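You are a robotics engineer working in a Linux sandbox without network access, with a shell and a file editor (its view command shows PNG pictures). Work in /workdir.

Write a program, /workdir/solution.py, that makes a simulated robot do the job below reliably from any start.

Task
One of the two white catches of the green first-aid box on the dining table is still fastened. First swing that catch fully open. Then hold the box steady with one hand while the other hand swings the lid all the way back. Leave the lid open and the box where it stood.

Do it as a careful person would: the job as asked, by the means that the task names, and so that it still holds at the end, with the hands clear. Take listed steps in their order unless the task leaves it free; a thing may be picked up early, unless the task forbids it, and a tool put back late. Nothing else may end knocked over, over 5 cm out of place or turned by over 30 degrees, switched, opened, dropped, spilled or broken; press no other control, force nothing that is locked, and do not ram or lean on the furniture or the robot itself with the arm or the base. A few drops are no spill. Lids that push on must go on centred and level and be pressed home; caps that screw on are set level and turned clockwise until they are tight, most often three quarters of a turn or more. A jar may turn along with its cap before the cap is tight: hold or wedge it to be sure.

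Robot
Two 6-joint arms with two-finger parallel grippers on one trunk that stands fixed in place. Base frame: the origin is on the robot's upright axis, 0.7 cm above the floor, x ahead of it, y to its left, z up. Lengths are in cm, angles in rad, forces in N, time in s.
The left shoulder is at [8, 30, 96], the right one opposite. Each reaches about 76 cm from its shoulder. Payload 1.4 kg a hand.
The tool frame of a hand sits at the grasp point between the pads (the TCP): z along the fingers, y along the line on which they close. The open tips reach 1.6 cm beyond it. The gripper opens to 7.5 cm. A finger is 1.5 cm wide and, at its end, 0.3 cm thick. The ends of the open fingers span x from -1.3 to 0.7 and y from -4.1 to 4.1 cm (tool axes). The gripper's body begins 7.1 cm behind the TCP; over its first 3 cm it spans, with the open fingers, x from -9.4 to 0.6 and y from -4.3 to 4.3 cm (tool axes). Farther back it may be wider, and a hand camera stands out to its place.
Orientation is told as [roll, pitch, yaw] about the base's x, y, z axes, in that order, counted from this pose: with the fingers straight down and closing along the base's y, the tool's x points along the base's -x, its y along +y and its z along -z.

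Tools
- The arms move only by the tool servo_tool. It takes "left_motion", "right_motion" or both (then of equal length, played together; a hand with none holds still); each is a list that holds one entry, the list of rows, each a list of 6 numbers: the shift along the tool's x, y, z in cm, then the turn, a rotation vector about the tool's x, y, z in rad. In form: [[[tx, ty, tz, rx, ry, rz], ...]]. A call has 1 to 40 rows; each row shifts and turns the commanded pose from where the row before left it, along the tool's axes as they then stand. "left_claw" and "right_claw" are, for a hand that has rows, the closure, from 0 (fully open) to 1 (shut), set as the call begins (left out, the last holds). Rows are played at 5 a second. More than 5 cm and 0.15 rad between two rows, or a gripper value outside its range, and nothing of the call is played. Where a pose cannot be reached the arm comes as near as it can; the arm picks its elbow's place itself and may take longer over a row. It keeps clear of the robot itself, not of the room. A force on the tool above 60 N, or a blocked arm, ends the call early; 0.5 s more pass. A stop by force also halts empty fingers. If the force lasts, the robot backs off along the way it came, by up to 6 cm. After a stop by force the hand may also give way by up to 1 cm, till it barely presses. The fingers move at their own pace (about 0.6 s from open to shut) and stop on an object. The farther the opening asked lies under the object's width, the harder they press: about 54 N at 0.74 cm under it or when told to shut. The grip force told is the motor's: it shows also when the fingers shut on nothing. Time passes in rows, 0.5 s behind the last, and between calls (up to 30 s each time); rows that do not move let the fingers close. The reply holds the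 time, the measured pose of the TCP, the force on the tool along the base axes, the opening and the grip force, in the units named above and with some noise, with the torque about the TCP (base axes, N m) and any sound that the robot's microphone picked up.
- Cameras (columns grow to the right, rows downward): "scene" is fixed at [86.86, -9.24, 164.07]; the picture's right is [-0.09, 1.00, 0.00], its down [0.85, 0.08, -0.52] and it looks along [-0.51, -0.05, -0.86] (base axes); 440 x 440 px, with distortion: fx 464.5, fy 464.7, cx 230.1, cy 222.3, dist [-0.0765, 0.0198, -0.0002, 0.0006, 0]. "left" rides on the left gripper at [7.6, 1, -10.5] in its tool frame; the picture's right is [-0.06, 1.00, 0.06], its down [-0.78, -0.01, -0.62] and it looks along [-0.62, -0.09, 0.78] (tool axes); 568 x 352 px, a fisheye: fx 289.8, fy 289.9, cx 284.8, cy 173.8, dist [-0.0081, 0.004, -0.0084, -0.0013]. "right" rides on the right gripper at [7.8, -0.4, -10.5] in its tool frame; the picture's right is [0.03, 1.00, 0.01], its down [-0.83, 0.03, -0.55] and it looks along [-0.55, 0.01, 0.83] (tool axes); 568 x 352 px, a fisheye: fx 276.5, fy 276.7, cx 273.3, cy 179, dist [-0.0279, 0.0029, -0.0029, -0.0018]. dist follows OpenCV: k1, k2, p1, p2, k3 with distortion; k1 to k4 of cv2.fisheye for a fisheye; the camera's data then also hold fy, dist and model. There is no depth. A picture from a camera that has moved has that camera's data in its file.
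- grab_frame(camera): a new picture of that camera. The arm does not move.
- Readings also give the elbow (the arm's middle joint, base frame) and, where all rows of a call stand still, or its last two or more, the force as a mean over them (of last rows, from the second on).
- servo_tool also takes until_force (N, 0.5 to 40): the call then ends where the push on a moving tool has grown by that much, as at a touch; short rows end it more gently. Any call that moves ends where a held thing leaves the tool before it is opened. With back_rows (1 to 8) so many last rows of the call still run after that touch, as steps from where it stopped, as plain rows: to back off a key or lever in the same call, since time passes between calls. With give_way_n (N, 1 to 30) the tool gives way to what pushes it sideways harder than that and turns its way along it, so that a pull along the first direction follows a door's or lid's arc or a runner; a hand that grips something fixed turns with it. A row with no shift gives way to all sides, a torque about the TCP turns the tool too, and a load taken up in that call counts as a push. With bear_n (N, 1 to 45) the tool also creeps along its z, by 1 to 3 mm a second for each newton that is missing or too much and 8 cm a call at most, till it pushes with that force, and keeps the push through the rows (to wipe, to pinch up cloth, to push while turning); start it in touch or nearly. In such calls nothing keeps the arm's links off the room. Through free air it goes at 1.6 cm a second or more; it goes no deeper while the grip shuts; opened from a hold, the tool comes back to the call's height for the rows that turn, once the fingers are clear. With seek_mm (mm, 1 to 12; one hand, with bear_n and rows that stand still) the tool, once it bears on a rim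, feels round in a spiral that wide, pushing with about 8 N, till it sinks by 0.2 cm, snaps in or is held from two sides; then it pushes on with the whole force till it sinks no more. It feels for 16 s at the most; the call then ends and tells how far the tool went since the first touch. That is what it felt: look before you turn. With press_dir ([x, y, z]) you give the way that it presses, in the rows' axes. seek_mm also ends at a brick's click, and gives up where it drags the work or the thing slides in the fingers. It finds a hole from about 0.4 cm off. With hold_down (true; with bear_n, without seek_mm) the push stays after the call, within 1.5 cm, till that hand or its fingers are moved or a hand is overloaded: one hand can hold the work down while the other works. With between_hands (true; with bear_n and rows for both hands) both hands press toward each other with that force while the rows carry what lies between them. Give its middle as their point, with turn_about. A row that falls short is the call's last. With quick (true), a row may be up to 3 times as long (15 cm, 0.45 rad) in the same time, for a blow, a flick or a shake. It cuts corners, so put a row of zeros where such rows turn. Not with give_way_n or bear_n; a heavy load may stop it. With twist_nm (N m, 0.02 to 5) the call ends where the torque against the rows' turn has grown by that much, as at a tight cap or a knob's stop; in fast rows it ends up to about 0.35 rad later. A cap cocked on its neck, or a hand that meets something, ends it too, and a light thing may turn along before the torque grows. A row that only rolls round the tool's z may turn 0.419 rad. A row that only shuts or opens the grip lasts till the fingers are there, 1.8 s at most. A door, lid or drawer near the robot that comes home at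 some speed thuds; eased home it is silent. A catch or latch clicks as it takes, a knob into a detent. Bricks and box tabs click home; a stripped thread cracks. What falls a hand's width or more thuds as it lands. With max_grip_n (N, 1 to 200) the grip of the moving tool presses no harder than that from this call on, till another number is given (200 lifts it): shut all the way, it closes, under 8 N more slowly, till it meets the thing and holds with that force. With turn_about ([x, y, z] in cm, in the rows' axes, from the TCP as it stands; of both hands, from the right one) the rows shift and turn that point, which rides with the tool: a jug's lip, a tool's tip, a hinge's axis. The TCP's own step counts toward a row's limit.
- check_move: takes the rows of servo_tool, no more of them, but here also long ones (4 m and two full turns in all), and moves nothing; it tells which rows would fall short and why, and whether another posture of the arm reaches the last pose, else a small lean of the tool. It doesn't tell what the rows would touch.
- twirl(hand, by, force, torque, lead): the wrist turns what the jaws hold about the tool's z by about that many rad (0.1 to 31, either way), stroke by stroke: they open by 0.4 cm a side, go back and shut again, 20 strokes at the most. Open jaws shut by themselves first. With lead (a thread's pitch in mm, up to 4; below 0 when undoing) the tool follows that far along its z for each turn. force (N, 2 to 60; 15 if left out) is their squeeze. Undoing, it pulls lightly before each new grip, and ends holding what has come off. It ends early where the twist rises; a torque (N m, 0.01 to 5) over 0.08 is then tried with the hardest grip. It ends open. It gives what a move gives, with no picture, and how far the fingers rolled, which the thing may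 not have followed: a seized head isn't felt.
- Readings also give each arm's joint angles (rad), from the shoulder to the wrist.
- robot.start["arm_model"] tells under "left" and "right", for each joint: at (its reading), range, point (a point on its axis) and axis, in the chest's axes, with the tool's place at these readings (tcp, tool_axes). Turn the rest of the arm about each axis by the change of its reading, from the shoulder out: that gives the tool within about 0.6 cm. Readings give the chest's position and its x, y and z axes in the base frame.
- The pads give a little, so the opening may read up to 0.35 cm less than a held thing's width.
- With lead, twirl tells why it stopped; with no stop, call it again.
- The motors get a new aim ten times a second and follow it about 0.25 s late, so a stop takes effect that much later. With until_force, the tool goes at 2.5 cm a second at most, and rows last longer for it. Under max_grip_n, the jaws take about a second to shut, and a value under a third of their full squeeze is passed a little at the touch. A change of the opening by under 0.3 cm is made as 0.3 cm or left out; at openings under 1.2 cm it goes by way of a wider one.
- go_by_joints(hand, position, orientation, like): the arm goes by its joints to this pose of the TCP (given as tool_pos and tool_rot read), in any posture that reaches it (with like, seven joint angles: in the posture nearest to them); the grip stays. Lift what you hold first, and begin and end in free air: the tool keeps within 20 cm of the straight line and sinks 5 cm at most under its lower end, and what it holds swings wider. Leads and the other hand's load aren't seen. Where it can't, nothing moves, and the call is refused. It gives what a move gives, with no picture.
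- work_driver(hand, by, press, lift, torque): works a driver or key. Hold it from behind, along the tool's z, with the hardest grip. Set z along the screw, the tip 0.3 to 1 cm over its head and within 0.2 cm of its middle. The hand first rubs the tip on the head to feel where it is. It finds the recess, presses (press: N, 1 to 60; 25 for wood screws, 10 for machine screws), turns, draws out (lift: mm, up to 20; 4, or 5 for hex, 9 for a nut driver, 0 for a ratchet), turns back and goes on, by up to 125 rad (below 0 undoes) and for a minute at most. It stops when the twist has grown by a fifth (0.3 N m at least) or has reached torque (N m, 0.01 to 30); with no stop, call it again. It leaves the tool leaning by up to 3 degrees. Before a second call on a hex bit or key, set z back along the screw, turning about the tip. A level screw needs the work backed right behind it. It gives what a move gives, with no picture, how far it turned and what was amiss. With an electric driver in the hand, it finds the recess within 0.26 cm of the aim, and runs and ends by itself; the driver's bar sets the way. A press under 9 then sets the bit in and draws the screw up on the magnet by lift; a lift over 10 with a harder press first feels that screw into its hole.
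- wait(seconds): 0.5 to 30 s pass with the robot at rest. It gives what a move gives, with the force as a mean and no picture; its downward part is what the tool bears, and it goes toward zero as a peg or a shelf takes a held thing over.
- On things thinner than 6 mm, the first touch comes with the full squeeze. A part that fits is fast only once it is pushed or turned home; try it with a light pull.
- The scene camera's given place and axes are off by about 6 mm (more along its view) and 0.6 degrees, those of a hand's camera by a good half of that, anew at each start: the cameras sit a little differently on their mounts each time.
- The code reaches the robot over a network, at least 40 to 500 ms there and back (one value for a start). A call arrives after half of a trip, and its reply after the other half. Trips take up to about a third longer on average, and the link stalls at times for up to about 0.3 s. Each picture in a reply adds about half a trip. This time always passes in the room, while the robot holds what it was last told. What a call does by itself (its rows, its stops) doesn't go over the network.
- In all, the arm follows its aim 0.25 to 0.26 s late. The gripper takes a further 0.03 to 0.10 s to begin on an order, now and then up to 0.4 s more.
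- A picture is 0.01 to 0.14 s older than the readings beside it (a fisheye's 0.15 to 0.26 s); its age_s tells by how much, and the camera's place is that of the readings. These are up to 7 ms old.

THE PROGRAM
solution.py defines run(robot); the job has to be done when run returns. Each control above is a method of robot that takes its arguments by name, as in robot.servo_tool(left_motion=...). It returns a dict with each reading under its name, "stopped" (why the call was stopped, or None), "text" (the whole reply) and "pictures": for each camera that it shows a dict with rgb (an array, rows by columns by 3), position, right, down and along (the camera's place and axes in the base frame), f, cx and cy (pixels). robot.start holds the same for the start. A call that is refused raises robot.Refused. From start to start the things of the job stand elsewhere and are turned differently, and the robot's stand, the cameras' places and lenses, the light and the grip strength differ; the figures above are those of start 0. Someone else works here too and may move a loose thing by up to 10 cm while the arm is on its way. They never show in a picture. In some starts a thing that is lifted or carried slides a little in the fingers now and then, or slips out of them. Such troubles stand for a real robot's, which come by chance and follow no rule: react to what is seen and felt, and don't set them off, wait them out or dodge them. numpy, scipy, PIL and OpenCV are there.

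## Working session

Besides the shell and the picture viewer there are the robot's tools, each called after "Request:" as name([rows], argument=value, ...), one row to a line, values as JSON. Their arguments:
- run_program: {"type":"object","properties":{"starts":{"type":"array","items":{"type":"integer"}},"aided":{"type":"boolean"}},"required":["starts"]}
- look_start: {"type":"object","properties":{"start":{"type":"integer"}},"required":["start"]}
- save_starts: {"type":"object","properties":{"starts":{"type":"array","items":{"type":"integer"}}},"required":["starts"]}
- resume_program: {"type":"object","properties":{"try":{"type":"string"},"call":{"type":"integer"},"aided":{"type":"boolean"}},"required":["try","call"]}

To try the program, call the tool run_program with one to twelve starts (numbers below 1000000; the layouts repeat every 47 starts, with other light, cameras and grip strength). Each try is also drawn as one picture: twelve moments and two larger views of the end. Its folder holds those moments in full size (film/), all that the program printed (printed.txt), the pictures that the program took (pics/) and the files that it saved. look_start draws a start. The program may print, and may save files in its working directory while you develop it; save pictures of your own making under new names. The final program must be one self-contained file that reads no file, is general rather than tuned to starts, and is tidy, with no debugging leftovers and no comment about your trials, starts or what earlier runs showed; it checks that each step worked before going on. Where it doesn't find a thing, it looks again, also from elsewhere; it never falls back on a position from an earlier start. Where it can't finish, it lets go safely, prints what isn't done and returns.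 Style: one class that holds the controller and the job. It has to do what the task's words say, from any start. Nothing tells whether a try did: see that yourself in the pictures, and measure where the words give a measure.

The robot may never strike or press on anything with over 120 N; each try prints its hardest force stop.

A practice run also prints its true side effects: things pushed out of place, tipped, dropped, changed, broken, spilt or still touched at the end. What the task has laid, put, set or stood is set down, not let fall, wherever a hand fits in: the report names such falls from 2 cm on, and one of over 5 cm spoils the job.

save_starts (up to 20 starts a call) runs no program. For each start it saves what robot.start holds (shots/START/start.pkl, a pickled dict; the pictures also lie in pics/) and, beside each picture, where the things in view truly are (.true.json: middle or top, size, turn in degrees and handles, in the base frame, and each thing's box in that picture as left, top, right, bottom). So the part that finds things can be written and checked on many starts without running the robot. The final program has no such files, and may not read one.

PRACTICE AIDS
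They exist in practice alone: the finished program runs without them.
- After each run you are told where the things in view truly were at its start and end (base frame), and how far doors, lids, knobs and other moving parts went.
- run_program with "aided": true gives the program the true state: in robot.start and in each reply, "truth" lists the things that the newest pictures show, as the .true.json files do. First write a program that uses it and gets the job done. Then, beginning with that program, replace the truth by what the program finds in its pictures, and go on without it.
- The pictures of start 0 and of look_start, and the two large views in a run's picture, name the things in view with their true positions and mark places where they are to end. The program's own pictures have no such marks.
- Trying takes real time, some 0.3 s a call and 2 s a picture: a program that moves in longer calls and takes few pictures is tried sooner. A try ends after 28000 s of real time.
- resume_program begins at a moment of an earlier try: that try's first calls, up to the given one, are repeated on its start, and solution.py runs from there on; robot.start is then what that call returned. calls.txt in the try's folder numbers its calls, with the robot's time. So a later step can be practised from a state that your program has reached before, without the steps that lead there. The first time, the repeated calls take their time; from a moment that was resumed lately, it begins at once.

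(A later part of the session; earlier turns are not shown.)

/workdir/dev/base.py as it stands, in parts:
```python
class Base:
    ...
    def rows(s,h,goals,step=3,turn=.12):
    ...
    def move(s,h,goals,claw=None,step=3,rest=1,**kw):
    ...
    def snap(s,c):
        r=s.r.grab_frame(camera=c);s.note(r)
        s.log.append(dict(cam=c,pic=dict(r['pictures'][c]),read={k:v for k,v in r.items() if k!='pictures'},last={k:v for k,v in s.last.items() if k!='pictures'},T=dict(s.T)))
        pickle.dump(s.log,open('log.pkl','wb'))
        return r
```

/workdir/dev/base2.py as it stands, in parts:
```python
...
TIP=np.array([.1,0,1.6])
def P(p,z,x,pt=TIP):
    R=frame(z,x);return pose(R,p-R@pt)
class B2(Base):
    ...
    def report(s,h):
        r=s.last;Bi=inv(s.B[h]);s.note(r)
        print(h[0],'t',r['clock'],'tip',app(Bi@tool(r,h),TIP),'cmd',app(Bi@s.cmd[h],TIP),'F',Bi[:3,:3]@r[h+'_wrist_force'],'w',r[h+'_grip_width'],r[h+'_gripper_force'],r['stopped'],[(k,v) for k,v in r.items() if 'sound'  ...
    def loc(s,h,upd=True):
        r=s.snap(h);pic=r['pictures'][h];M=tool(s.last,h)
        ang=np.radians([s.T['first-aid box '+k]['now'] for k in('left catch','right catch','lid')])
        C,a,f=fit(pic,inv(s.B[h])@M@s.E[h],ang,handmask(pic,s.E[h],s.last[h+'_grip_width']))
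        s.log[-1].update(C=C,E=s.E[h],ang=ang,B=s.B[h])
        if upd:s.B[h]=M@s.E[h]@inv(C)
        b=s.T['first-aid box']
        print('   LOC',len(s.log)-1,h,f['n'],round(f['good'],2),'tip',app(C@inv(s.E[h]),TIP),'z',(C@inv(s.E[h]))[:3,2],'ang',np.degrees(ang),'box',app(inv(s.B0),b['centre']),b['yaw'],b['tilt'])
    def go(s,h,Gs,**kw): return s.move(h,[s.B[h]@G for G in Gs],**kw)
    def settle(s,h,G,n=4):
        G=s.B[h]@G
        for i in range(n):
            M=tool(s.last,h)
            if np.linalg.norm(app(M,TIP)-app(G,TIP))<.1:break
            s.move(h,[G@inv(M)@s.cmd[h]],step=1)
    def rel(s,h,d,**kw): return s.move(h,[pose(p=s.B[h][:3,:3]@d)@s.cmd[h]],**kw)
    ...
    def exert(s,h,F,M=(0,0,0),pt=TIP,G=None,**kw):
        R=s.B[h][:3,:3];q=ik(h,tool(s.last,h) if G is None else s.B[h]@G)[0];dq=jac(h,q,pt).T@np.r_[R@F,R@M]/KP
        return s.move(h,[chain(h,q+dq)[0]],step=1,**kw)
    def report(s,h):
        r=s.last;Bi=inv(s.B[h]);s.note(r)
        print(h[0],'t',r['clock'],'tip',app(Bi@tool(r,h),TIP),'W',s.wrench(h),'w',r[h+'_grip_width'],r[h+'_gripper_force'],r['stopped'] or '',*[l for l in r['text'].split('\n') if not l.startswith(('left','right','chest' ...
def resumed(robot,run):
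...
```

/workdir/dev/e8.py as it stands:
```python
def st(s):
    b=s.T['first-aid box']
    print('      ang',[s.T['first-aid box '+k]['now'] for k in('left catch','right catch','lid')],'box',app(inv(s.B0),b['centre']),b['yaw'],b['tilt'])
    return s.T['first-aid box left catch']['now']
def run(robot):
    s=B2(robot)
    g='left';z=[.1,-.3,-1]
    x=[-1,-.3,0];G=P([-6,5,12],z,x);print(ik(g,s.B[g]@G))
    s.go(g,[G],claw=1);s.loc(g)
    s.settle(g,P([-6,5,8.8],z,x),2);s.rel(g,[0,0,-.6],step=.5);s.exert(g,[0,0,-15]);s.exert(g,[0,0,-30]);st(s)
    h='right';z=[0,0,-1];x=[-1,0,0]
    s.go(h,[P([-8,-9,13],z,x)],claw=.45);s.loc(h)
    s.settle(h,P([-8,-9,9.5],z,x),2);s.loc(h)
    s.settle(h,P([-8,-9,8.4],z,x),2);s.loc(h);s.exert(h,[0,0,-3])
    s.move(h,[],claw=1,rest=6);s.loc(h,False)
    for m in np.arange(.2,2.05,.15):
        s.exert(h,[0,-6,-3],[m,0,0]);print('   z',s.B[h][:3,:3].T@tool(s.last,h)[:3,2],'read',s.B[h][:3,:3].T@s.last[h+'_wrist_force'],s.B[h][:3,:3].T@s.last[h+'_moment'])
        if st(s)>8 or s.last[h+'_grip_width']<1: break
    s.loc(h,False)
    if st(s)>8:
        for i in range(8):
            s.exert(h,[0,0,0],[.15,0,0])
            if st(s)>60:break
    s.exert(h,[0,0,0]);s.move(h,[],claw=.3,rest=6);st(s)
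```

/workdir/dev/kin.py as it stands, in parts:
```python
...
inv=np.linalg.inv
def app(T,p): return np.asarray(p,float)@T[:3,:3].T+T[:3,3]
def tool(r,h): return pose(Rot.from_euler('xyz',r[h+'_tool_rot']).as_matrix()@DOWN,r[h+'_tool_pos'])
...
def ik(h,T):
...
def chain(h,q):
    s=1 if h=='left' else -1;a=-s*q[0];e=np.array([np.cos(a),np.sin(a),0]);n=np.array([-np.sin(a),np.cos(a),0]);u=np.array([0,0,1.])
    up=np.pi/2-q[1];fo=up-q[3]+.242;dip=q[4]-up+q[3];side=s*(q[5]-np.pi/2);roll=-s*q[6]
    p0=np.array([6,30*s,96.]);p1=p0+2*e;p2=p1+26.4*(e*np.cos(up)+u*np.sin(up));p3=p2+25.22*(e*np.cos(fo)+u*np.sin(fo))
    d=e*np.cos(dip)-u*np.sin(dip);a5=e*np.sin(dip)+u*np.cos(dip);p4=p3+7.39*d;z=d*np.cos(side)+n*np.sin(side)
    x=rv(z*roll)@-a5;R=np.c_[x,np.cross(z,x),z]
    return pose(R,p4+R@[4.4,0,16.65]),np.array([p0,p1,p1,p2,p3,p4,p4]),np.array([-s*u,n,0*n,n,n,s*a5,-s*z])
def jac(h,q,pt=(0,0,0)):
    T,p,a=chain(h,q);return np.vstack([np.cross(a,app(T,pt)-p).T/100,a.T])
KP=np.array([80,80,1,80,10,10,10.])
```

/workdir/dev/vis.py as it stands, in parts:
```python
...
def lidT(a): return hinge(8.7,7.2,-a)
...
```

```bash
cd /workdir; cat $(ls -d runs/* | tail -1)/printed.txt | cut -c1-200
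```

```text
(array([ 0.6 ,  1.29, -0.  ,  0.24,  1.45,  1.31,  0.56]), np.float64(53.344888760479584))
l t 3.6 tip [-7.54  7.8  12.52] W [ 820.98 -153.81  258.73   58.33  200.46  -68.15] w 0.0 38.0 
   LOC 0 left 190 0.99 tip [-7.47  8.06 12.18] z [ 0.1  -0.22 -0.97] ang [ 0. 90. -0.] box [0.  0.  3.5] -21.0 0
l t 5.2 tip [-7.39  7.44 11.24] W [1080.94 -193.64  293.54   69.27  265.37  -83.86] w 0.0 37.8 
l t 6.6 tip [-7.01  6.49 10.04] W [1125.44 -209.15  267.1    73.17  274.87  -94.68] w 0.0 37.4 
l t 8.0 tip [-7.12  6.55  8.5 ] W [ 892.98 -167.24  176.3    55.48  218.02  -75.44] w 0.0 38.0 
l t 11.3 tip [-12.1   13.84   8.47] W [661.99 -86.65  96.63  25.33 166.98 -31.41] w 0.0 37.9 
l t 14.3 tip [-17.27  21.08   8.5 ] W [262.1  -28.41   5.34   5.6   66.67  -2.16] w 0.0 38.0 
      ang [0.0, 90.0, -0.0] box [-8.85 13.46  3.5 ] -20.0 0
r t 16.1 tip [-8.12 -8.83 13.18] W [ 4.71  2.14  0.48 -0.64  1.16  0.1 ] w 4.1 0.0 
   LOC 1 right 197 0.1 tip [-6.1  -8.61 12.67] z [ 0.05 -0.04 -1.  ] ang [ 0. 90. -0.] box [-8.85 13.46  3.5 ] -20.0 0
r t 18.3 tip [-7.8  -9.02  9.64] W [-2.9  -3.73 -2.86  0.98 -0.73 -0.07] w 4.1 0.0 
r t 19.5 tip [-8.21 -9.16  9.04] W [-0.17 -1.29  0.3   0.32 -0.09  0.03] w 4.1 0.0 
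   LOC 2 right 119 0.1 tip [-8.48 -9.11  8.37] z [-0.01 -0.02 -1.  ] ang [ 0. 90. -0.] box [-8.85 13.46  3.5 ] -20.0 0
r t 21.1 tip [-8.06 -9.04  8.32] W [-2.45 -2.56  0.52  0.67 -0.72 -0.08] w 4.1 0.0 
r t 22.3 tip [-7.98 -8.99  8.43] W [-3.08 -2.84 -0.11  0.74 -0.86 -0.13] w 4.1 0.0 
   LOC 3 right 122 0.11 tip [-7.89 -8.73  8.18] z [-0.  0. -1.] ang [ 0. 90. -0.] box [-8.85 13.46  3.5 ] -20.0 0
r t 23.9 tip [-7.88 -8.77  8.08] W [-1.23 -1.14 -2.94  0.3  -0.32 -0.06] w 4.1 0.0 
r t 26.2 tip [-7.9  -8.79  8.04] W [ 0.08 -0.49 -2.77  0.14  0.03 -0.03] w 0.0 30.8 
   LOC 4 right 104 0.13 tip [-7.   -7.46  8.1 ] z [ 0.04 -0.04 -1.  ] ang [ 0. 90. -0.] box [-8.85 13.46  3.5 ] -20.0 0
r t 28.4 tip [ -8.73 -11.7    7.55] W [ 0.72 -0.54 -0.98 -0.06  0.19 -0.04] w 0.0 30.9 
   z [-0.03 -0.11 -0.99] read [0.18 0.83 1.67] [ 0.04 -0.03 -0.05]
      ang [0.0, 90.0, -0.0] box [-8.85 13.46  3.5 ] -20.0 0
   LOC 5 right 84 0.15 tip [ -8.71 -11.41   7.62] z [-0.03 -0.1  -0.99] ang [ 0. 90. -0.] box [-8.85 13.46  3.5 ] -20.0 0
      ang [0.0, 90.0, -0.0] box [-8.85 13.46  3.5 ] -20.0 0
r t 30.0 tip [ -8.77 -11.6    7.53] W [-0.29 -1.34 -0.2   0.27 -0.1  -0.03] w 0.0 31.8 
r t 32.4 tip [ -8.75 -11.61   7.53] W [-0.57 -0.93 -0.23  0.2  -0.15 -0.02] w 5.3 0.0 
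      ang [0.0, 90.0, -0.0] box [-8.85 13.46  3.5 ] -20.0 0
```

```bash
cd /workdir/dev; sed -i 's/z=\[.1,-.3,-1\]/z=[.3,-.45,-1]/; s/P(\[-6,5,/P([-7,5,/g' e8.py; cat kin.py vis.py base.py base2.py e8.py > ../solution.py
```

```text
(no output)
```

Request:
run_program(starts=[0], aided=true)

```text
start 0: the program ran to its end; ended at 46 s after 34 calls; force stops 0; side effects: first aid lid is still touched; picture: runs/012_start0/film.png
truly, at the start (base frame, cm): first-aid box left catch middle [39.4, -18.5, 81.8], turned to 0.0 degrees (shut 0.0, open 90.0); first-aid box middle [50.0, -12.9, 77.8], turned -21.0 degrees; first-aid box lid middle [50.0, -13.0, 82.0], turned to -0.0 degrees (shut 0.0, open 100.0); first-aid box right catch middle [53.4, -26.7, 79.0], turned to 90.0 degrees (shut 0.0, open 90.0); saline bottle middle [42.8, -14.5, 77.6], turned -21.0 degrees; saline bottle middle [39.7, -13.3, 77.6], turned -21.0 degrees; bandage roll middle [47.4, -7.3, 77.2]; bandage roll middle [43.1, -5.6, 77.2]; plaster pack middle [56.7, -12.2, 75.9], turned -18.0 degrees; right charger bay spring contact middle [43.3, 61.0, 83.5], slid to -0.0 (shut 0.0, open 0.3); battery charger middle [42.8, 64.6, 82.8], turned -48.0 degrees; draughts piece middle [78.4, -29.6, 75.9], turned 125.0 degrees; draughts piece middle [79.0, -24.4, 75.9], turned 125.0 degrees; apple middle [76.7, 9.7, 78.9], turned 137.0 degrees
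truly, at the end (base frame, cm): first-aid box left catch middle [39.4, -18.5, 81.8], turned to 0.0 degrees (shut 0.0, open 90.0); first-aid box middle [50.0, -13.0, 77.8], turned -21.0 degrees; first-aid box lid middle [50.0, -13.0, 82.0], turned to -0.0 degrees (shut 0.0, open 100.0); first-aid box right catch middle [53.4, -26.7, 79.0], turned to 90.0 degrees (shut 0.0, open 90.0); apple middle [76.7, 9.7, 78.9], turned 137.0 degrees; draughts piece middle [79.0, -24.4, 75.9], turned 125.0 degrees; fruit bowl middle [80.8, 11.0, 77.9], turned 77.0 degrees; draughts piece middle [78.4, -29.6, 75.9], turned 125.0 degrees; lemon middle [84.1, 8.1, 78.5], turned -163.0 degrees; apple middle [81.8, 15.3, 78.8], turned 77.0 degrees
truly, parts that move: first-aid box left catch turns from 0 (shut) to 90 (open) degrees: 0 at the start, 0 to 0.2 on the way, 0 at the end; first-aid box lid turns from 0 (shut) to 100 (open) degrees: -0 at the start, -0 to -0 on the way, -0 at the end; first-aid box right catch turns from 0 (shut) to 90 (open) degrees: 90 at the start, 90 to 90 on the way, 90 at the end; right charger bay spring contact slides from 0 (shut) to 3 (open) mm: -0 at the start, -0 to -0 on the way, -0 at the end
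9 -0.26 -0.03] w 1.94 54.0 
   z [-0.  0. -1.] read [-0.48  4.24  0.92] [-0.02  0.14 -0.06]
      ang [0.1, 90.0, -0.0] box [0.  0.  3.5] -21.0 0
r t 32.5 tip [-7.8  -9.27  8.39] W [-0.3  -5.95 -3.14  0.79 -0.09 -0.01] w 1.94 53.8 
   z [-0.    0.01 -1.  ] read [-0.59  5.28  1.23] [-0.27  0.23 -0.03]
      ang [0.1, 90.0, -0.0] box [ 0.03 -0.09  3.5 ] -21.0 0
r t 33.6 tip [-7.8  -9.24  8.39] W [-1.39 -6.82 -3.53  1.15 -0.36 -0.05] w 1.94 53.4 
   z [-0.01  0.01 -1.  ] read [-1.64  2.79  1.89] [-0.22  0.24 -0.02]
      ang [0.1, 90.0, -0.0] box [ 0.03 -0.09  3.5 ] -21.0 0
r t 34.8 tip [-7.78 -9.2   8.42] W [-0.87 -6.28 -3.24  1.15 -0.23 -0.03] w 1.94 54.3 
   z [-0.01  0.01 -1.  ] read [-1.24  3.17  1.3 ] [-0.26  0.14 -0.08]
      ang [0.1, 90.0, -0.0] box [ 0.03 -0.09  3.5 ] -21.0 0
r t 35.9 tip [-7.76 -9.16  8.42] W [-1.75 -5.93 -3.17  1.2  -0.45 -0.06] w 1.94 53.8 
   z [-0.02  0.02 -1.  ] read [-1.35  3.77  0.2 ] [-0.41  0.1  -0.1 ]
      ang [0.2, 90.0, -0.0] box [ 0.03 -0.09  3.5 ] -21.0 0
r t 37.2 tip [-7.78 -9.1   8.42] W [-0.77 -5.07 -2.77  1.11 -0.2  -0.02] w 1.94 54.1 
   z [-0.02  0.04 -1.  ] read [-5.78 -2.18  3.16] [-0.34  0.18 -0.07]
      ang [0.1, 90.0, -0.0] box [ 0.03 -0.09  3.5 ] -21.0 0
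r t 38.4 tip [-7.75 -9.04  8.44] W [ 0.01 -4.01 -2.71  0.98 -0.    0.01] w 1.94 53.8 
   z [-0.03  0.05 -1.  ] read [1.69 4.17 2.07] [-0.44  0.2  -0.11]
      ang [0.1, 90.0, -0.0] box [ 0.03 -0.09  3.5 ] -21.0 0
r t 39.6 tip [-7.75 -9.    8.45] W [-0.75 -4.61 -2.9   1.29 -0.19 -0.01] w 1.94 53.5 
   z [-0.04  0.07 -1.  ] read [-0.05  2.9   1.62] [-0.49  0.12 -0.05]
      ang [0.2, 90.0, -0.0] box [ 0.03 -0.09  3.5 ] -21.0 0
r t 40.8 tip [-7.75 -8.98  8.47] W [-0.6  -4.09 -2.57  1.31 -0.18 -0.03] w 1.94 53.9 
   z [-0.05  0.09 -1.  ] read [-1.04  1.95  0.69] [-0.55 -0.01 -0.11]
      ang [0.2, 90.0, -0.0] box [ 0.03 -0.09  3.5 ] -21.0 0
r t 42.0 tip [-7.76 -8.96  8.48] W [-0.87 -4.64 -2.93  1.6  -0.24 -0.05] w 1.94 54.5 
   z [-0.06  0.1  -0.99] read [-0.94  1.45  0.59] [-0.61  0.13 -0.2 ]
      ang [0.2, 90.0, -0.0] box [ 0.03 -0.09  3.5 ] -21.0 0
   LOC 5 right 98 0.93 tip [-7.78 -8.98  8.41] z [-0.05  0.1  -0.99] ang [ 0.2 90.  -0. ] box [ 0.03 -0.09  3.5 ] -21.0 0
      ang [0.2, 90.0, -0.0] box [ 0.03 -0.09  3.5 ] -21.0 0
r t 43.5 tip [-7.82 -8.94  8.48] W [-0.67 -0.94 -0.48  0.28 -0.16 -0.05] w 1.94 54.6 
r t 45.7 tip [-7.9  -8.94  8.5 ] W [-0.45 -1.29 -0.52  0.35 -0.13 -0.06] w 5.24 0.0 
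      ang [0.0, 90.0, -0.0] box [ 0.03 -0.09  3.5 ] -21.0 0
```

```bash
cd /workdir/dev; cat >> base2.py <<'E'
def st(s):
    b=s.T['first-aid box']
    print('      ang',[s.T['first-aid box '+k]['now'] for k in('left catch','right catch','lid')],'box',app(inv(s.B0),b['centre']),b['yaw'],b['tilt'])
    return s.T['first-aid box left catch']['now']
def both(s,spec,n=3):
    kw={}
    for h,(G,F) in spec.items():
        R=s.B[h][:3,:3];q=ik(h,s.B[h]@G)[0];C=chain(h,q+jac(h,q,TIP).T@np.r_[R@F,0,0,0]/KP)[0]
        kw[h+'_motion']=s.rows(h,[C],step=1);s.cmd[h]=C
    n=max(map(len,kw.values()))+1
    s.last=s.r.servo_tool(**{k:[v+[[0.]*6]*(n-len(v))] for k,v in kw.items()})
    for h in spec:
        s.report(h);print('      dq',ik(h,s.cmd[h])[0]-s.last[h+'_joint angles'],'read',s.B[h][:3,:3].T@s.last[h+'_wrist_force'])
        s.mlog.append((h,s.cmd[h],{k:v for k,v in s.last.items() if k!='pictures'}));pickle.dump(s.mlog,open('mlog.pkl','wb'))
E
cat > e9.py <<'E'
def run(robot):
    s=B2(robot)
    g='left';z=[.35,-.8,-.6];x=[-1,-.3,0];G=P([-8,-6,12],z,x);print(ik(g,s.B[g]@G))
    s.go(g,[G],claw=1);s.loc(g)
    s.settle(g,P([-8,-7.2,9.2],z,x),2);s.loc(g);s.settle(g,P([-8,-7.7,8.7],z,x),2);s.exert(g,[0,0,-3]);s.loc(g)
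    h='right';z=[0,.8,-.6];x=[0,-1,0];G=P([-8,-12,11],z,x);print(ik(h,s.B[h]@G))
    s.go(h,[G],claw=.25);s.loc(h)
    s.settle(h,P([-8,-9.6,7.6],z,x),2);s.loc(h)
    s.settle(h,P([-8,-8.8,7.6],z,x),2);s.loc(h)
    G=inv(s.B[g])@tool(s.last,g);H=inv(s.B[h])@tool(s.last,h)
    for f in np.arange(4,50,3):
        both(s,{g:(G,[0,-f,-2-.3*f]),h:(H,[0,f,-.3*f])})
        if st(s)>8 or s.last['stopped'] or np.linalg.norm(app(inv(s.B0),s.T['first-aid box']['centre'])[:2])>3: break
    s.snap('scene')
E
cat kin.py vis.py base.py base2.py e9.py > ../solution.py
```

```text
(no output)
```

Request:
run_program(starts=[0], aided=true)

```text
start 0: the program ran to its end; ended at 35 s after 27 calls; force stops 0; side effects: first aid is still touched; first aid left is still touched; picture: runs/013_start0/film.png
truly, at the start (base frame, cm): first-aid box left catch middle [39.4, -18.5, 81.8], turned to 0.0 degrees (shut 0.0, open 90.0); first-aid box middle [50.0, -12.9, 77.8], turned -21.0 degrees; first-aid box lid middle [50.0, -13.0, 82.0], turned to -0.0 degrees (shut 0.0, open 100.0); first-aid box right catch middle [53.4, -26.7, 79.0], turned to 90.0 degrees (shut 0.0, open 90.0); saline bottle middle [42.8, -14.5, 77.6], turned -21.0 degrees; saline bottle middle [39.7, -13.3, 77.6], turned -21.0 degrees; bandage roll middle [47.4, -7.3, 77.2]; bandage roll middle [43.1, -5.6, 77.2]; plaster pack middle [56.7, -12.2, 75.9], turned -18.0 degrees; right charger bay spring contact middle [43.3, 61.0, 83.5], slid to -0.0 (shut 0.0, open 0.3); battery charger middle [42.8, 64.6, 82.8], turned -48.0 degrees; draughts piece middle [78.4, -29.6, 75.9], turned 125.0 degrees; draughts piece middle [79.0, -24.4, 75.9], turned 125.0 degrees; apple middle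 [76.7, 9.7, 78.9], turned 137.0 degrees
truly, at the end (base frame, cm): first-aid box left catch middle [39.4, -18.9, 81.8], turned to 0.0 degrees (shut 0.0, open 90.0); first-aid box middle [49.9, -13.1, 77.8], turned -19.0 degrees; first-aid box lid middle [49.8, -13.1, 82.0], turned to -0.0 degrees (shut 0.0, open 100.0); bandage roll middle [42.7, -6.0, 77.2]; first-aid box right catch middle [53.7, -26.7, 79.0], turned to 90.0 degrees (shut 0.0, open 90.0); draughts piece middle [79.0, -24.4, 75.9], turned 125.0 degrees; draughts piece middle [78.4, -29.6, 75.9], turned 125.0 degrees
truly, parts that move: first-aid box left catch turns from 0 (shut) to 90 (open) degrees: 0 at the start, 0 to 0.3 on the way, 0 at the end; first-aid box lid turns from 0 (shut) to 100 (open) degrees: -0 at the start, -0 to -0 on the way, -0 at the end; first-aid box right catch turns from 0 (shut) to 90 (open) degrees: 90 at the start, 90 to 90 on the way, 90 at the end; right charger bay spring contact slides from 0 (shut) to 3 (open) mm: -0 at the start, -0 to -0 on the way, -0 at the end; saline bottle flap turns from 0 (shut) to 130 (open) degrees: -0 at the start, -0 to -0 on the way, -0 at the end
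02  3.5 ] -20.0 0
l t 29.8 tip [-8.6  -8.2   8.74] W [ -0.87 -16.23  -7.32  -0.21  -0.09   0.08] w 0.0 37.7 
      dq [ 0.1   0.04 -0.    0.01 -0.   -0.08  0.02] read [-2.12 16.29  7.09]
r t 29.8 tip [-8.78 -9.11  6.93] W [ 1.27 15.17 -0.43 -0.45  0.35  0.52] w 5.6 0.0 
      dq [ 0.05 -0.    0.   -0.02 -0.09 -0.16 -0.01] read [  0.76 -15.48  -0.38]
      ang [0.2, 90.0, -0.0] box [-0.22  0.02  3.5 ] -20.0 0
l t 31.1 tip [-8.66 -8.3   8.76] W [ -0.29 -19.05  -8.17  -0.17   0.    -0.06] w 0.0 37.6 
      dq [ 0.12  0.04 -0.    0.01 -0.01 -0.09  0.02] read [ 1.31 18.45  6.06]
r t 31.1 tip [-9.   -9.1   6.85] W [ 1.77 17.41 -1.51 -0.31  0.41  0.59] w 5.6 0.0 
      dq [ 0.06  0.    0.   -0.03 -0.11 -0.18 -0.01] read [  0.32 -17.7   -0.12]
      ang [0.2, 90.0, -0.0] box [-0.22  0.02  3.5 ] -19.0 0
l t 32.5 tip [-8.74 -8.42  8.75] W [  0.87 -22.06  -8.93  -0.05   0.22  -0.31] w 0.0 37.0 
      dq [ 0.13  0.05 -0.    0.01 -0.01 -0.11  0.02] read [-0.9  21.37  8.67]
r t 32.5 tip [-9.11 -9.07  6.79] W [ 2.04 19.96 -1.8  -0.34  0.48  0.67] w 5.6 0.0 
      dq [ 0.07  0.    0.   -0.03 -0.13 -0.21 -0.01] read [  1.42 -21.75   2.02]
      ang [0.3, 90.0, -0.0] box [-0.22  0.02  3.5 ] -20.0 0
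l t 33.5 tip [-8.75 -8.43  8.75] W [  0.82 -25.03  -9.83  -0.07   0.22  -0.32] w 0.0 37.3 
      dq [ 0.15  0.05 -0.    0.01 -0.01 -0.13  0.03] read [ 1.19 21.49  7.22]
r t 33.5 tip [-9.13 -9.02  6.8 ] W [ 1.18 22.97 -3.04 -0.23  0.33  0.42] w 5.6 0.0 
      dq [ 0.08  0.    0.   -0.03 -0.15 -0.23 -0.01] read [ -3.5  -22.44   0.84]
      ang [0.3, 90.0, -0.0] box [-0.22  0.02  3.5 ] -20.0 0
l t 34.6 tip [-8.28 -8.08  8.76] W [ -1.25 -27.94 -11.51  -0.49  -0.15   0.1 ] w 0.0 37.3 stopped in row 3 (left hand): the arm was blocked (hand on something outside); the commanded pose is now the measured one stops so far: 1 stopped in row 3 (left hand): the arm was blocked (hand on something outside); the commanded pose is now the measured one
      dq [ 0.17  0.06 -0.    0.01 -0.03 -0.16  0.04] read [1.03 1.24 1.1 ]
r t 34.6 tip [-9.13 -9.82  6.22] W [ 0.9  27.27 -5.45  0.12  0.26  0.3 ] w 5.6 0.1 stopped in row 3 (left hand): the arm was blocked (hand on something outside); the commanded pose is now the measured one stops so far: 1 stopped in row 3 (left hand): the arm was blocked (hand on something outside); the commanded pose is now the measured one
      dq [ 0.09  0.01  0.   -0.03 -0.19 -0.3  -0.01] read [ 1.   -2.56  1.52]
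      ang [0.0, 90.0, -0.0] box [-0.02 -0.22  3.5 ] -19.0 0
```

```bash
cd /workdir; cat $(ls -d runs/* | tail -1)/printed.txt | cut -c1-200 | head -60
```

```text
(array([ 0.68,  0.82, -0.  ,  1.47,  0.07,  0.91,  0.94]), np.float64(42.15676795594299))
l t 4.2 tip [-8.09 -6.06 12.38] W [ 3.8  -0.52 -2.57 -0.53  0.31 -0.59] w 0.0 38.0 
   LOC 0 left 68 1.0 tip [-8.   -5.88 11.85] z [ 0.34 -0.73 -0.59] ang [ 0. 90. -0.] box [0.  0.  3.5] -21.0 0
l t 6.2 tip [-7.76 -7.07  9.27] W [ 2.09 -0.7  -2.34 -0.41  0.12 -0.31] w 0.0 37.8 
l t 7.4 tip [-7.96 -7.19  9.22] W [-0.89 -0.2  -1.76 -0.4  -0.29  0.21] w 0.0 37.4 
   LOC 1 left 47 1.0 tip [-7.86 -7.28  9.17] z [ 0.33 -0.76 -0.57] ang [ 0. 90. -0.] box [0.  0.  3.5] -21.0 0
l t 9.1 tip [-7.89 -7.72  9.11] W [-5.17  0.09 -2.48 -0.83 -1.01  1.18] w 0.0 37.6 
l t 10.3 tip [-7.86 -7.76  9.05] W [-3.81 -0.21 -2.72 -0.59 -0.78  0.9 ] w 0.0 38.2 
l t 11.6 tip [-7.83 -7.54  8.83] W [-1.59 -0.15 -3.27 -0.28 -0.31  0.34] w 0.0 37.2 
   LOC 2 left 45 1.0 tip [-7.93 -7.57  8.94] z [ 0.33 -0.76 -0.56] ang [ 0. 90. -0.] box [ 0.03 -0.09  3.5 ] -20.0 0
(array([-0.09,  0.14, -0.  ,  2.32,  0.34,  0.69, -1.14]), np.float64(26.159026492959747))
r t 15.6 tip [ -7.81 -11.93  11.26] W [-0.82 -0.74 -2.36  0.52 -0.24 -0.18] w 5.6 0.0 
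   LOC 3 right 292 0.88 tip [ -7.85 -11.78  11.58] z [ 0.02  0.8  -0.6 ] ang [ 0. 90. -0.] box [ 0.03 -0.09  3.5 ] -20.0 0
r t 18.0 tip [-8.07 -9.58  7.6 ] W [-0.23 -0.39 -1.71  0.28 -0.1  -0.08] w 5.6 0.1 
   LOC 4 right 249 0.69 tip [-8.11 -9.62  7.53] z [ 0.01  0.82 -0.58] ang [ 0. 90. -0.] box [ 0.03 -0.09  3.5 ] -20.0 0
r t 19.8 tip [-8.34 -8.96  7.38] W [ 8.72  1.06 -0.04 -0.74  1.78  1.68] w 5.6 0.1 
r t 20.9 tip [-8.07 -8.93  7.52] W [ 5.56  2.05 -0.29 -0.59  1.11  0.94] w 5.6 0.1 
   LOC 5 right 242 0.67 tip [-8.   -9.39  7.58] z [-0.02  0.81 -0.58] ang [ 0. 90. -0.] box [0.  0.  3.5] -21.0 0
l t 22.7 tip [-8.2  -7.59  8.69] W [-0.58 -3.22 -3.11 -0.09 -0.09  0.08] w 0.0 38.0 
      dq [ 0.02  0.02 -0.    0.01  0.02 -0.   -0.  ] read [-0.11  3.03  1.87]
r t 22.7 tip [-8.05 -9.29  7.62] W [ 0.4   3.11 -1.82  0.16  0.05  0.09] w 5.6 0.2 
      dq [ 0.01  0.01  0.   -0.   -0.02 -0.03 -0.  ] read [ 1.94 -1.99  1.79]
      ang [0.0, 90.0, -0.0] box [0.  0.  3.5] -21.0 0
l t 24.1 tip [-8.26 -7.68  8.7 ] W [ 1.24 -6.2  -4.21 -0.    0.19 -0.27] w 0.0 37.4 
      dq [ 0.04  0.02 -0.    0.01  0.02 -0.02 -0.  ] read [0.11 5.47 2.41]
r t 24.1 tip [-8.13 -9.25  7.56] W [ 1.85  6.21 -2.12 -0.06  0.34  0.4 ] w 5.6 0.1 
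      dq [ 0.02  0.01  0.   -0.01 -0.03 -0.06 -0.  ] read [ 1.11 -2.91  0.3 ]
      ang [0.0, 90.0, -0.0] box [0.  0.  3.5] -21.0 0
l t 25.7 tip [-8.4  -7.88  8.68] W [ 4.13 -9.64 -4.8   0.32  0.69 -0.83] w 0.0 37.7 
      dq [ 0.05  0.03 -0.    0.    0.02 -0.03  0.  ] read [1.17 8.23 3.65]
r t 25.7 tip [-8.32 -9.25  7.48] W [ 3.3   8.82 -1.85 -0.29  0.66  0.78] w 5.6 0.1 
      dq [ 0.03  0.01  0.   -0.01 -0.05 -0.08 -0.01] read [-1.23 -6.82  0.18]
      ang [0.1, 90.0, -0.0] box [-0.13  0.06  3.5 ] -20.0 0
l t 27.0 tip [-8.48 -7.97  8.7 ] W [  3.68 -12.19  -5.72   0.24   0.62  -0.76] w 0.0 37.4 
      dq [ 0.07  0.03 -0.    0.    0.01 -0.05  0.01] read [-1.57 10.24  4.15]
r t 27.0 tip [-8.48 -9.19  7.22] W [ 1.41 10.21 -0.69 -0.27  0.33  0.46] w 5.6 0.1 
      dq [ 0.04  0.    0.   -0.02 -0.06 -0.11 -0.01] read [-0.32 -9.74  1.67]
      ang [0.1, 90.0, -0.0] box [-0.13  0.06  3.5 ] -20.0 0
l t 28.4 tip [-8.52 -8.1   8.72] W [  0.93 -14.05  -6.52  -0.05   0.18  -0.23] w 0.0 37.6 
      dq [ 0.08  0.03 -0.    0.01  0.   -0.06  0.01] read [-1.35 13.51  5.81]
r t 28.4 tip [-8.63 -9.14  7.07] W [ 2.49 12.71 -0.65 -0.42  0.55  0.72] w 5.6 0.0 
      dq [ 0.04  0.    0.   -0.02 -0.08 -0.13 -0.01] read [  0.24 -12.79  -0.07]
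      ang [0.1, 90.0, -0.0] box [-0.22  0.02  3.5 ] -20.0 0
l t 29.8 tip [-8.6  -8.2   8.74] W [ -0.87 -16.23  -7.32  -0.21  -0.09   0.08] w 0.0 37.7 
      dq [ 0.1   0.04 -0.    0.01 -0.   -0.08  0.02] read [-2.12 16.29  7.09]
r t 29.8 tip [-8.78 -9.11  6.93] W [ 1.27 15.17 -0.43 -0.45  0.35  0.52] w 5.6 0.0 
      dq [ 0.05 -0.    0.   -0.02 -0.09 -0.16 -0.01] read [  0.76 -15.48  -0.38]
      ang [0.2, 90.0, -0.0] box [-0.22  0.02  3.5 ] -20.0 0
l t 31.1 tip [-8.66 -8.3   8.76] W [ -0.29 -19.05  -8.17  -0.17   0.    -0.06] w 0.0 37.6 
      dq [ 0.12  0.04 -0.    0.01 -0.01 -0.09  0.02] read [ 1.31 18.45  6.06]
r t 31.1 tip [-9.   -9.1   6.85] W [ 1.77 17.41 -1.51 -0.31  0.41  0.59] w 5.6 0.0 
      dq [ 0.06  0.    0.   -0.03 -0.11 -0.18 -0.01] read [  0.32 -17.7   -0.12]
      ang [0.2, 90.0, -0.0] box [-0.22  0.02  3.5 ] -19.0 0
l t 32.5 tip [-8.74 -8.42  8.75] W [  0.87 -22.06  -8.93  -0.05   0.22  -0.31] w 0.0 37.0 
      dq [ 0.13  0.05 -0.    0.01 -0.01 -0.11  0.02] read [-0.9  21.37  8.67]
r t 32.5 tip [-9.11 -9.07  6.79] W [ 2.04 19.96 -1.8  -0.34  0.48  0.67] w 5.6 0.0 
      dq [ 0.07  0.    0.   -0.03 -0.13 -0.21 -0.01] read [  1.42 -21.75   2.02]
      ang [0.3, 90.0, -0.0] box [-0.22  0.02  3.5 ] -20.0 0
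l t 33.5 tip [-8.75 -8.43  8.75] W [  0.82 -25.03  -9.83  -0.07   0.22  -0.32] w 0.0 37.3 
      dq [ 0.15  0.05 -0.    0.01 -0.01 -0.13  0.03] read [ 1.19 21.49  7.22]
```

```bash
cd /workdir/dev; cat > e10.py <<'E'
def run(robot):
    s=B2(robot)
    h='right';z=[0,-.1,-1];x=[-1,0,0];G=P([-8,-6.5,12],z,x);print(ik(h,s.B[h]@G))
    s.go(h,[G],claw=1-1.4/7.5);s.loc(h)
    s.settle(h,P([-8,-6.6,9.2],z,x),2);s.loc(h)
    s.settle(h,P([-8,-6.7,8.5],z,x),2);s.exert(h,[0,0,-5]);s.loc(h)
    s.exert(h,[0,0,-20]);s.exert(h,[0,-4,-42]);st(s)
    for w in np.arange(1.75,3.6,.35):
        s.move(h,[],claw=1-w/7.5,rest=3);print('   read',s.B[h][:3,:3].T@s.last[h+'_wrist_force'])
        if st(s)>8 or s.last['stopped']: break
    s.loc(h,False)
    s.exert(h,[0,0,-1]);st(s)
E
cat kin.py vis.py base.py base2.py e10.py > ../solution.py
```

```text
(no output)
```

Request:
run_program(starts=[0], aided=true)

```text
start 0: the program ran to its end; ended at 21 s after 15 calls; force stops 0; side effects: first aid lid is still touched; picture: runs/014_start0/film.png
truly, at the start (base frame, cm): first-aid box left catch middle [39.4, -18.5, 81.8], turned to 0.0 degrees (shut 0.0, open 90.0); first-aid box middle [50.0, -12.9, 77.8], turned -21.0 degrees; first-aid box lid middle [50.0, -13.0, 82.0], turned to -0.0 degrees (shut 0.0, open 100.0); first-aid box right catch middle [53.4, -26.7, 79.0], turned to 90.0 degrees (shut 0.0, open 90.0); saline bottle middle [42.8, -14.5, 77.6], turned -21.0 degrees; saline bottle middle [39.7, -13.3, 77.6], turned -21.0 degrees; bandage roll middle [47.4, -7.3, 77.2]; bandage roll middle [43.1, -5.6, 77.2]; plaster pack middle [56.7, -12.2, 75.9], turned -18.0 degrees; right charger bay spring contact middle [43.3, 61.0, 83.5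], slid to -0.0 (shut 0.0, open 0.3); battery charger middle [42.8, 64.6, 82.8], turned -48.0 degrees; draughts piece middle [78.4, -29.6, 75.9], turned 125.0 degrees; draughts piece middle [79.0, -24.4, 75.9], turned 125.0 degrees; apple middle [76.7, 9.7, 78.9], turned 137.0 degrees
truly, at the end (base frame, cm): first-aid box left catch middle [38.4, -21.0, 79.0], turned to 90.0 degrees (shut 0.0, open 90.0); first-aid box middle [50.0, -12.9, 77.8], turned -21.0 degrees; first-aid box lid middle [50.0, -13.0, 82.0], turned to -0.0 degrees (shut 0.0, open 100.0); saline bottle middle [39.7, -13.3, 77.6], turned -21.0 degrees; saline bottle middle [42.8, -14.5, 77.6], turned -21.0 degrees; bandage roll middle [43.1, -5.6, 77.2]; bandage roll middle [47.4, -7.3, 77.2]; first-aid box right catch middle [53.4, -26.7, 79.0], turned to 90.0 degrees (shut 0.0, open 90.0); plaster pack middle [56.7, -12.2, 75.9], turned -18.0 degrees; right charger bay spring contact middle [43.3, 61.0, 83.5], slid to -0.0 (shut 0.0, open 0.3); battery charger middle [42.8, 64.6, 82.8], turned -48.0 degrees; draughts piece middle [79.0, -24.4, 75.9], turned 125.0 degrees; draughts piece middle [78.4, -29.6, 75.9], turned 125.0 degrees; apple middle [76.7, 9.7, 78.9], turned 137.0 degrees
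truly, parts that move: first-aid box left catch turns from 0 (shut) to 90 (open) degrees: 0 at the start, 0 to 90 on the way, 90 at the end; first-aid box lid turns from 0 (shut) to 100 (open) degrees: -0 at the start, -0 to -0 on the way, -0 at the end; first-aid box right catch turns from 0 (shut) to 90 (open) degrees: 90 at the start, 90 to 90 on the way, 90 at the end; right charger bay spring contact slides from 0 (shut) to 3 (open) mm: -0 at the start, -0 to -0 on the way, -0 at the end
(array([0.34, 0.62, 0.  , 1.42, 1.17, 1.65, 0.7 ]), np.float64(42.990872462304836))
r t 2.3 tip [-7.96 -6.42 12.38] W [-3.88 -2.29 -2.86  0.56 -0.96 -0.07] w 1.45 0.1 
   LOC 0 right 127 0.96 tip [-7.83 -6.25 12.47] z [ 0.02 -0.08 -1.  ] ang [ 0. 90. -0.] box [0.  0.  3.5] -21.0 0
r t 4.4 tip [-8.02 -6.51  9.35] W [ 0.76  0.19 -2.27 -0.09  0.21 -0.06] w 1.45 0.1 
r t 5.6 tip [-7.99 -6.69  9.09] W [ 2.63  1.92 -1.46 -0.5   0.73 -0.03] w 1.45 0.1 
   LOC 1 right 90 0.98 tip [-8.21 -6.63  9.06] z [ 0.   -0.11 -0.99] ang [ 0. 90. -0.] box [0.  0.  3.5] -21.0 0
r t 7.2 tip [-7.98 -6.66  8.58] W [ 1.3   0.49 -1.98 -0.15  0.37 -0.04] w 1.45 0.1 
r t 8.4 tip [-7.93 -6.66  8.53] W [-0.22 -0.4  -5.02  0.1  -0.04 -0.01] w 1.44 0.0 
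   LOC 2 right 88 0.99 tip [-8.01 -6.69  8.56] z [-0.   -0.1  -0.99] ang [ 0. 90. -0.] box [0.  0.  3.5] -21.0 0
r t 10.6 tip [-8.01 -6.65  8.38] W [ -0.34  -0.94 -19.74   0.22  -0.1   -0.03] w 1.42 0.1 
r t 12.8 tip [-8.22 -7.08  7.75] W [ -1.17  -4.64 -39.62   0.11  -0.23   0.01] w 1.43 0.1 
      ang [0.0, 90.0, -0.0] box [0.  0.  3.5] -21.0 0
r t 14.2 tip [-8.22 -7.19  7.77] W [  0.21  -3.41 -39.3   -0.2    0.12   0.03] w 1.69 0.0 
   read [ 1.33  2.5  39.45]
      ang [0.0, 90.0, -0.0] box [0.  0.  3.5] -21.0 0
r t 15.8 tip [-8.22 -7.22  7.76] W [  0.08  -3.27 -39.3   -0.23   0.1    0.04] w 1.72 0.0 
   read [-2.04  0.78 38.27]
      ang [0.3, 90.0, -0.0] box [0.  0.  3.5] -21.0 0
r t 17.3 tip [-8.2  -7.5   7.85] W [  2.84  -0.75 -39.17  -0.85   0.83   0.05] w 2.39 0.0  heard: click
   read [-1.39  1.27 38.79]
      ang [90.0, 90.0, -0.0] box [0.  0.  3.5] -21.0 0
   LOC 3 right 100 0.99 tip [-8.   -7.12  8.61] z [ 0.   -0.12 -0.99] ang [90. 90. -0.] box [0.  0.  3.5] -21.0 0
r t 20.6 tip [-8.09 -7.16  8.63] W [ 4.08  3.98 -3.67 -1.14  1.1   0.02] w 2.42 0.0 
      ang [90.0, 90.0, -0.0] box [0.  0.  3.5] -21.0 0
```

```bash
cd /workdir/dev; tail -4 ../runs/014_start0/calls.txt | cut -c1-150; cat > e11.py <<'E'
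def run(robot):
    s=resumed(robot,'014_start0');h='right'
    s.rel(h,[0,0,6])
    z=[0,.35,-1];x=[0,-1,0]
    s.go(h,[P([0,-10,12],z,x)],claw=.15);s.loc(h)
    s.settle(h,P([0,-9.9,9],z,x),2);s.loc(h)
    s.settle(h,P([0,-9.9,7.1],z,x),2);s.loc(h)
    s.move(h,[],claw=1,rest=6,max_grip_n=15);s.exert(h,[0,0,0]);st(s)
    p=np.array([0,-9.4,7.7])
    for a in [2,4,7,12,20]:
        q=app(lidT(np.radians(a)),[0,-9.4,7.7]);s.rel(h,q-p,step=.4);p=q;st(s)
        if s.T['first-aid box']['tilt']>5:break
    s.move(h,[],claw=.2,rest=6);st(s);s.snap('right')
E
cat kin.py vis.py base.py base2.py e11.py > ../solution.py; wc -l ../runs/014_start0/calls.txt
```

```text
12 15.8 s servo_tool
13 17.3 s servo_tool
14 17.6 s grab_frame
15 20.6 s servo_tool
15 ../runs/014_start0/calls.txt
```

Request:
resume_program(try="014_start0", call=15, aided=true)

```text
start 0: the program ran to its end; ended at 49 s after 18 calls; force stops 0; side effects: none; picture: runs/015_start0/film.png
truly, at the start (base frame, cm): first-aid box left catch middle [39.4, -18.5, 81.8], turned to 0.0 degrees (shut 0.0, open 90.0); first-aid box middle [50.0, -12.9, 77.8], turned -21.0 degrees; first-aid box lid middle [50.0, -13.0, 82.0], turned to -0.0 degrees (shut 0.0, open 100.0); first-aid box right catch middle [53.4, -26.7, 79.0], turned to 90.0 degrees (shut 0.0, open 90.0); saline bottle middle [42.8, -14.5, 77.6], turned -21.0 degrees; saline bottle middle [39.7, -13.3, 77.6], turned -21.0 degrees; bandage roll middle [47.4, -7.3, 77.2]; bandage roll middle [43.1, -5.6, 77.2]; plaster pack middle [56.7, -12.2, 75.9], turned -18.0 degrees; right charger bay spring contact middle [43.3, 61.0, 83.5], slid to -0.0 (shut 0.0, open 0.3); battery charger middle [42.8, 64.6, 82.8], turned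 -48.0 degrees; draughts piece middle [78.4, -29.6, 75.9], turned 125.0 degrees; draughts piece middle [79.0, -24.4, 75.9], turned 125.0 degrees; apple middle [76.7, 9.7, 78.9], turned 137.0 degrees
truly, at the end (base frame, cm): first-aid box left catch middle [38.4, -21.3, 79.0], turned to 90.0 degrees (shut 0.0, open 90.0); first-aid box middle [49.9, -13.1, 77.8], turned -20.0 degrees; first-aid box lid middle [49.9, -13.2, 82.0], turned to -0.0 degrees (shut 0.0, open 100.0); first-aid box right catch middle [53.4, -26.8, 79.0], turned to 90.0 degrees (shut 0.0, open 90.0); saline bottle middle [42.7, -14.7, 77.6], turned -20.0 degrees; saline bottle middle [39.6, -13.6, 77.6], turned -20.0 degrees; bandage roll middle [47.2, -7.4, 77.2]; plaster pack middle [56.6, -12.3, 75.9], turned -17.0 degrees; bandage roll middle [42.9, -5.9, 77.2]; right charger bay spring contact middle [43.3, 61.0, 83.5], slid to -0.0 (shut 0.0, open 0.3); draughts piece middle [79.0, -24.4, 75.9], turned 125.0 degrees; draughts piece middle [78.4, -29.6, 75.9], turned 125.0 degrees; battery charger middle [42.8, 64.6, 82.8], turned -48.0 degrees; draughts piece middle [84.2, -24.9, 75.9], turned 125.0 degrees; draughts piece middle [83.6, -30.1, 75.9], turned 125.0 degrees; draughts piece middle [83.1, -35.3, 75.9], turned 125.0 degrees
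truly, parts that move: first-aid box left catch turns from 0 (shut) to 90 (open) degrees: 0 at the start, 0 to 90 on the way, 90 at the end; first-aid box lid turns from 0 (shut) to 100 (open) degrees: -0 at the start, -0 to 16.4 on the way, -0 at the end; first-aid box right catch turns from 0 (shut) to 90 (open) degrees: 90 at the start, 90 to 90 on the way, 90 at the end; right charger bay spring contact slides from 0 (shut) to 3 (open) mm: -0 at the start, -0 to -0 on the way, -0 at the end
r t 22.1 tip [-8.43 -7.57 12.89] W [ 2.55  2.86  4.11 -0.72  0.46  0.02] w 2.42 0.1 
r t 25.9 tip [ 0.01 -9.78 11.88] W [-3.6  -3.17 -0.89  0.81 -0.96 -0.09] w 6.42 0.0 
   LOC 0 right 270 0.94 tip [  0.05 -10.02  11.81] z [ 0.01  0.33 -0.94] ang [90. 90. -0.] box [0.  0.  3.5] -21.0 0
r t 28.0 tip [  0.07 -10.02   9.6 ] W [ 4.27  1.23 -1.11 -0.35  1.07  0.24] w 6.42 0.0 
r t 29.1 tip [ -0.2  -10.08   8.73] W [ 4.02  1.03 -0.56 -0.27  0.98  0.19] w 6.42 0.1 
   LOC 1 right 240 0.93 tip [ -0.18 -10.19   8.76] z [-0.01  0.32 -0.95] ang [90. 90. -0.] box [0.  0.  3.5] -21.0 0
r t 31.0 tip [ 0.29 -9.82  7.5 ] W [-0.17 -0.5  -3.06  0.28 -0.17 -0.  ] w 6.42 0.1 
r t 32.1 tip [ 0.04 -9.86  6.98] W [-0.88 -0.4  -2.46  0.21 -0.3  -0.05] w 6.42 0.1 
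   LOC 2 right 193 0.86 tip [ 0.02 -9.88  6.98] z [ 0.    0.33 -0.94] ang [90. 90. -0.] box [0.  0.  3.5] -21.0 0
r t 36.3 tip [-0.07 -9.88  6.87] W [ 2.18  0.84 -1.26 -0.2   0.53  0.12] w 3.98 14.4 
r t 37.5 tip [-0.06 -9.86  6.88] W [ 0.87  0.44  0.18 -0.15  0.24  0.03] w 3.98 14.3 
      ang [90.0, 90.0, 0.0] box [0.  0.  3.5] -21.0 0
r t 38.9 tip [-0.06 -9.87  6.91] W [ 3.28  1.64  3.55 -0.67  1.06  0.2 ] w 3.98 13.6 
      ang [90.0, 90.0, 0.0] box [0.  0.  3.5] -21.0 0
r t 40.2 tip [-0.04 -9.9   7.13] W [ 2.71  1.74  5.33 -0.75  0.99  0.19] w 3.98 13.8 
      ang [90.0, 90.0, 0.8] box [0.  0.  3.5] -21.0 0
r t 41.8 tip [-0.06 -9.85  7.92] W [-2.23 -0.96  4.79  0.08 -0.35 -0.04] w 3.98 14.1 
      ang [90.0, 90.0, 3.2] box [ 0.03 -0.09  3.5 ] -21.0 0
r t 43.6 tip [-0.25 -9.74  9.42] W [ 5.92  3.58  6.37 -1.18  1.8   0.35] w 3.98 14.5 
      ang [90.0, 90.0, 7.9] box [-0.06 -0.13  3.5 ] -21.0 0
r t 45.9 tip [-0.2  -9.16 12.04] W [ 1.02  1.21  4.09 -0.3   0.43  0.07] w 3.98 14.1 
      ang [90.0, 90.0, 16.4] box [-0.02 -0.22  3.5 ] -20.0 0
r t 48.1 tip [-0.08 -8.98 12.33] W [-4.25 -1.64  1.09  0.57 -1.03 -0.17] w 5.98 0.0  heard: thud
      ang [90.0, 90.0, -0.0] box [-0.02 -0.22  3.5 ] -20.0 0
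```

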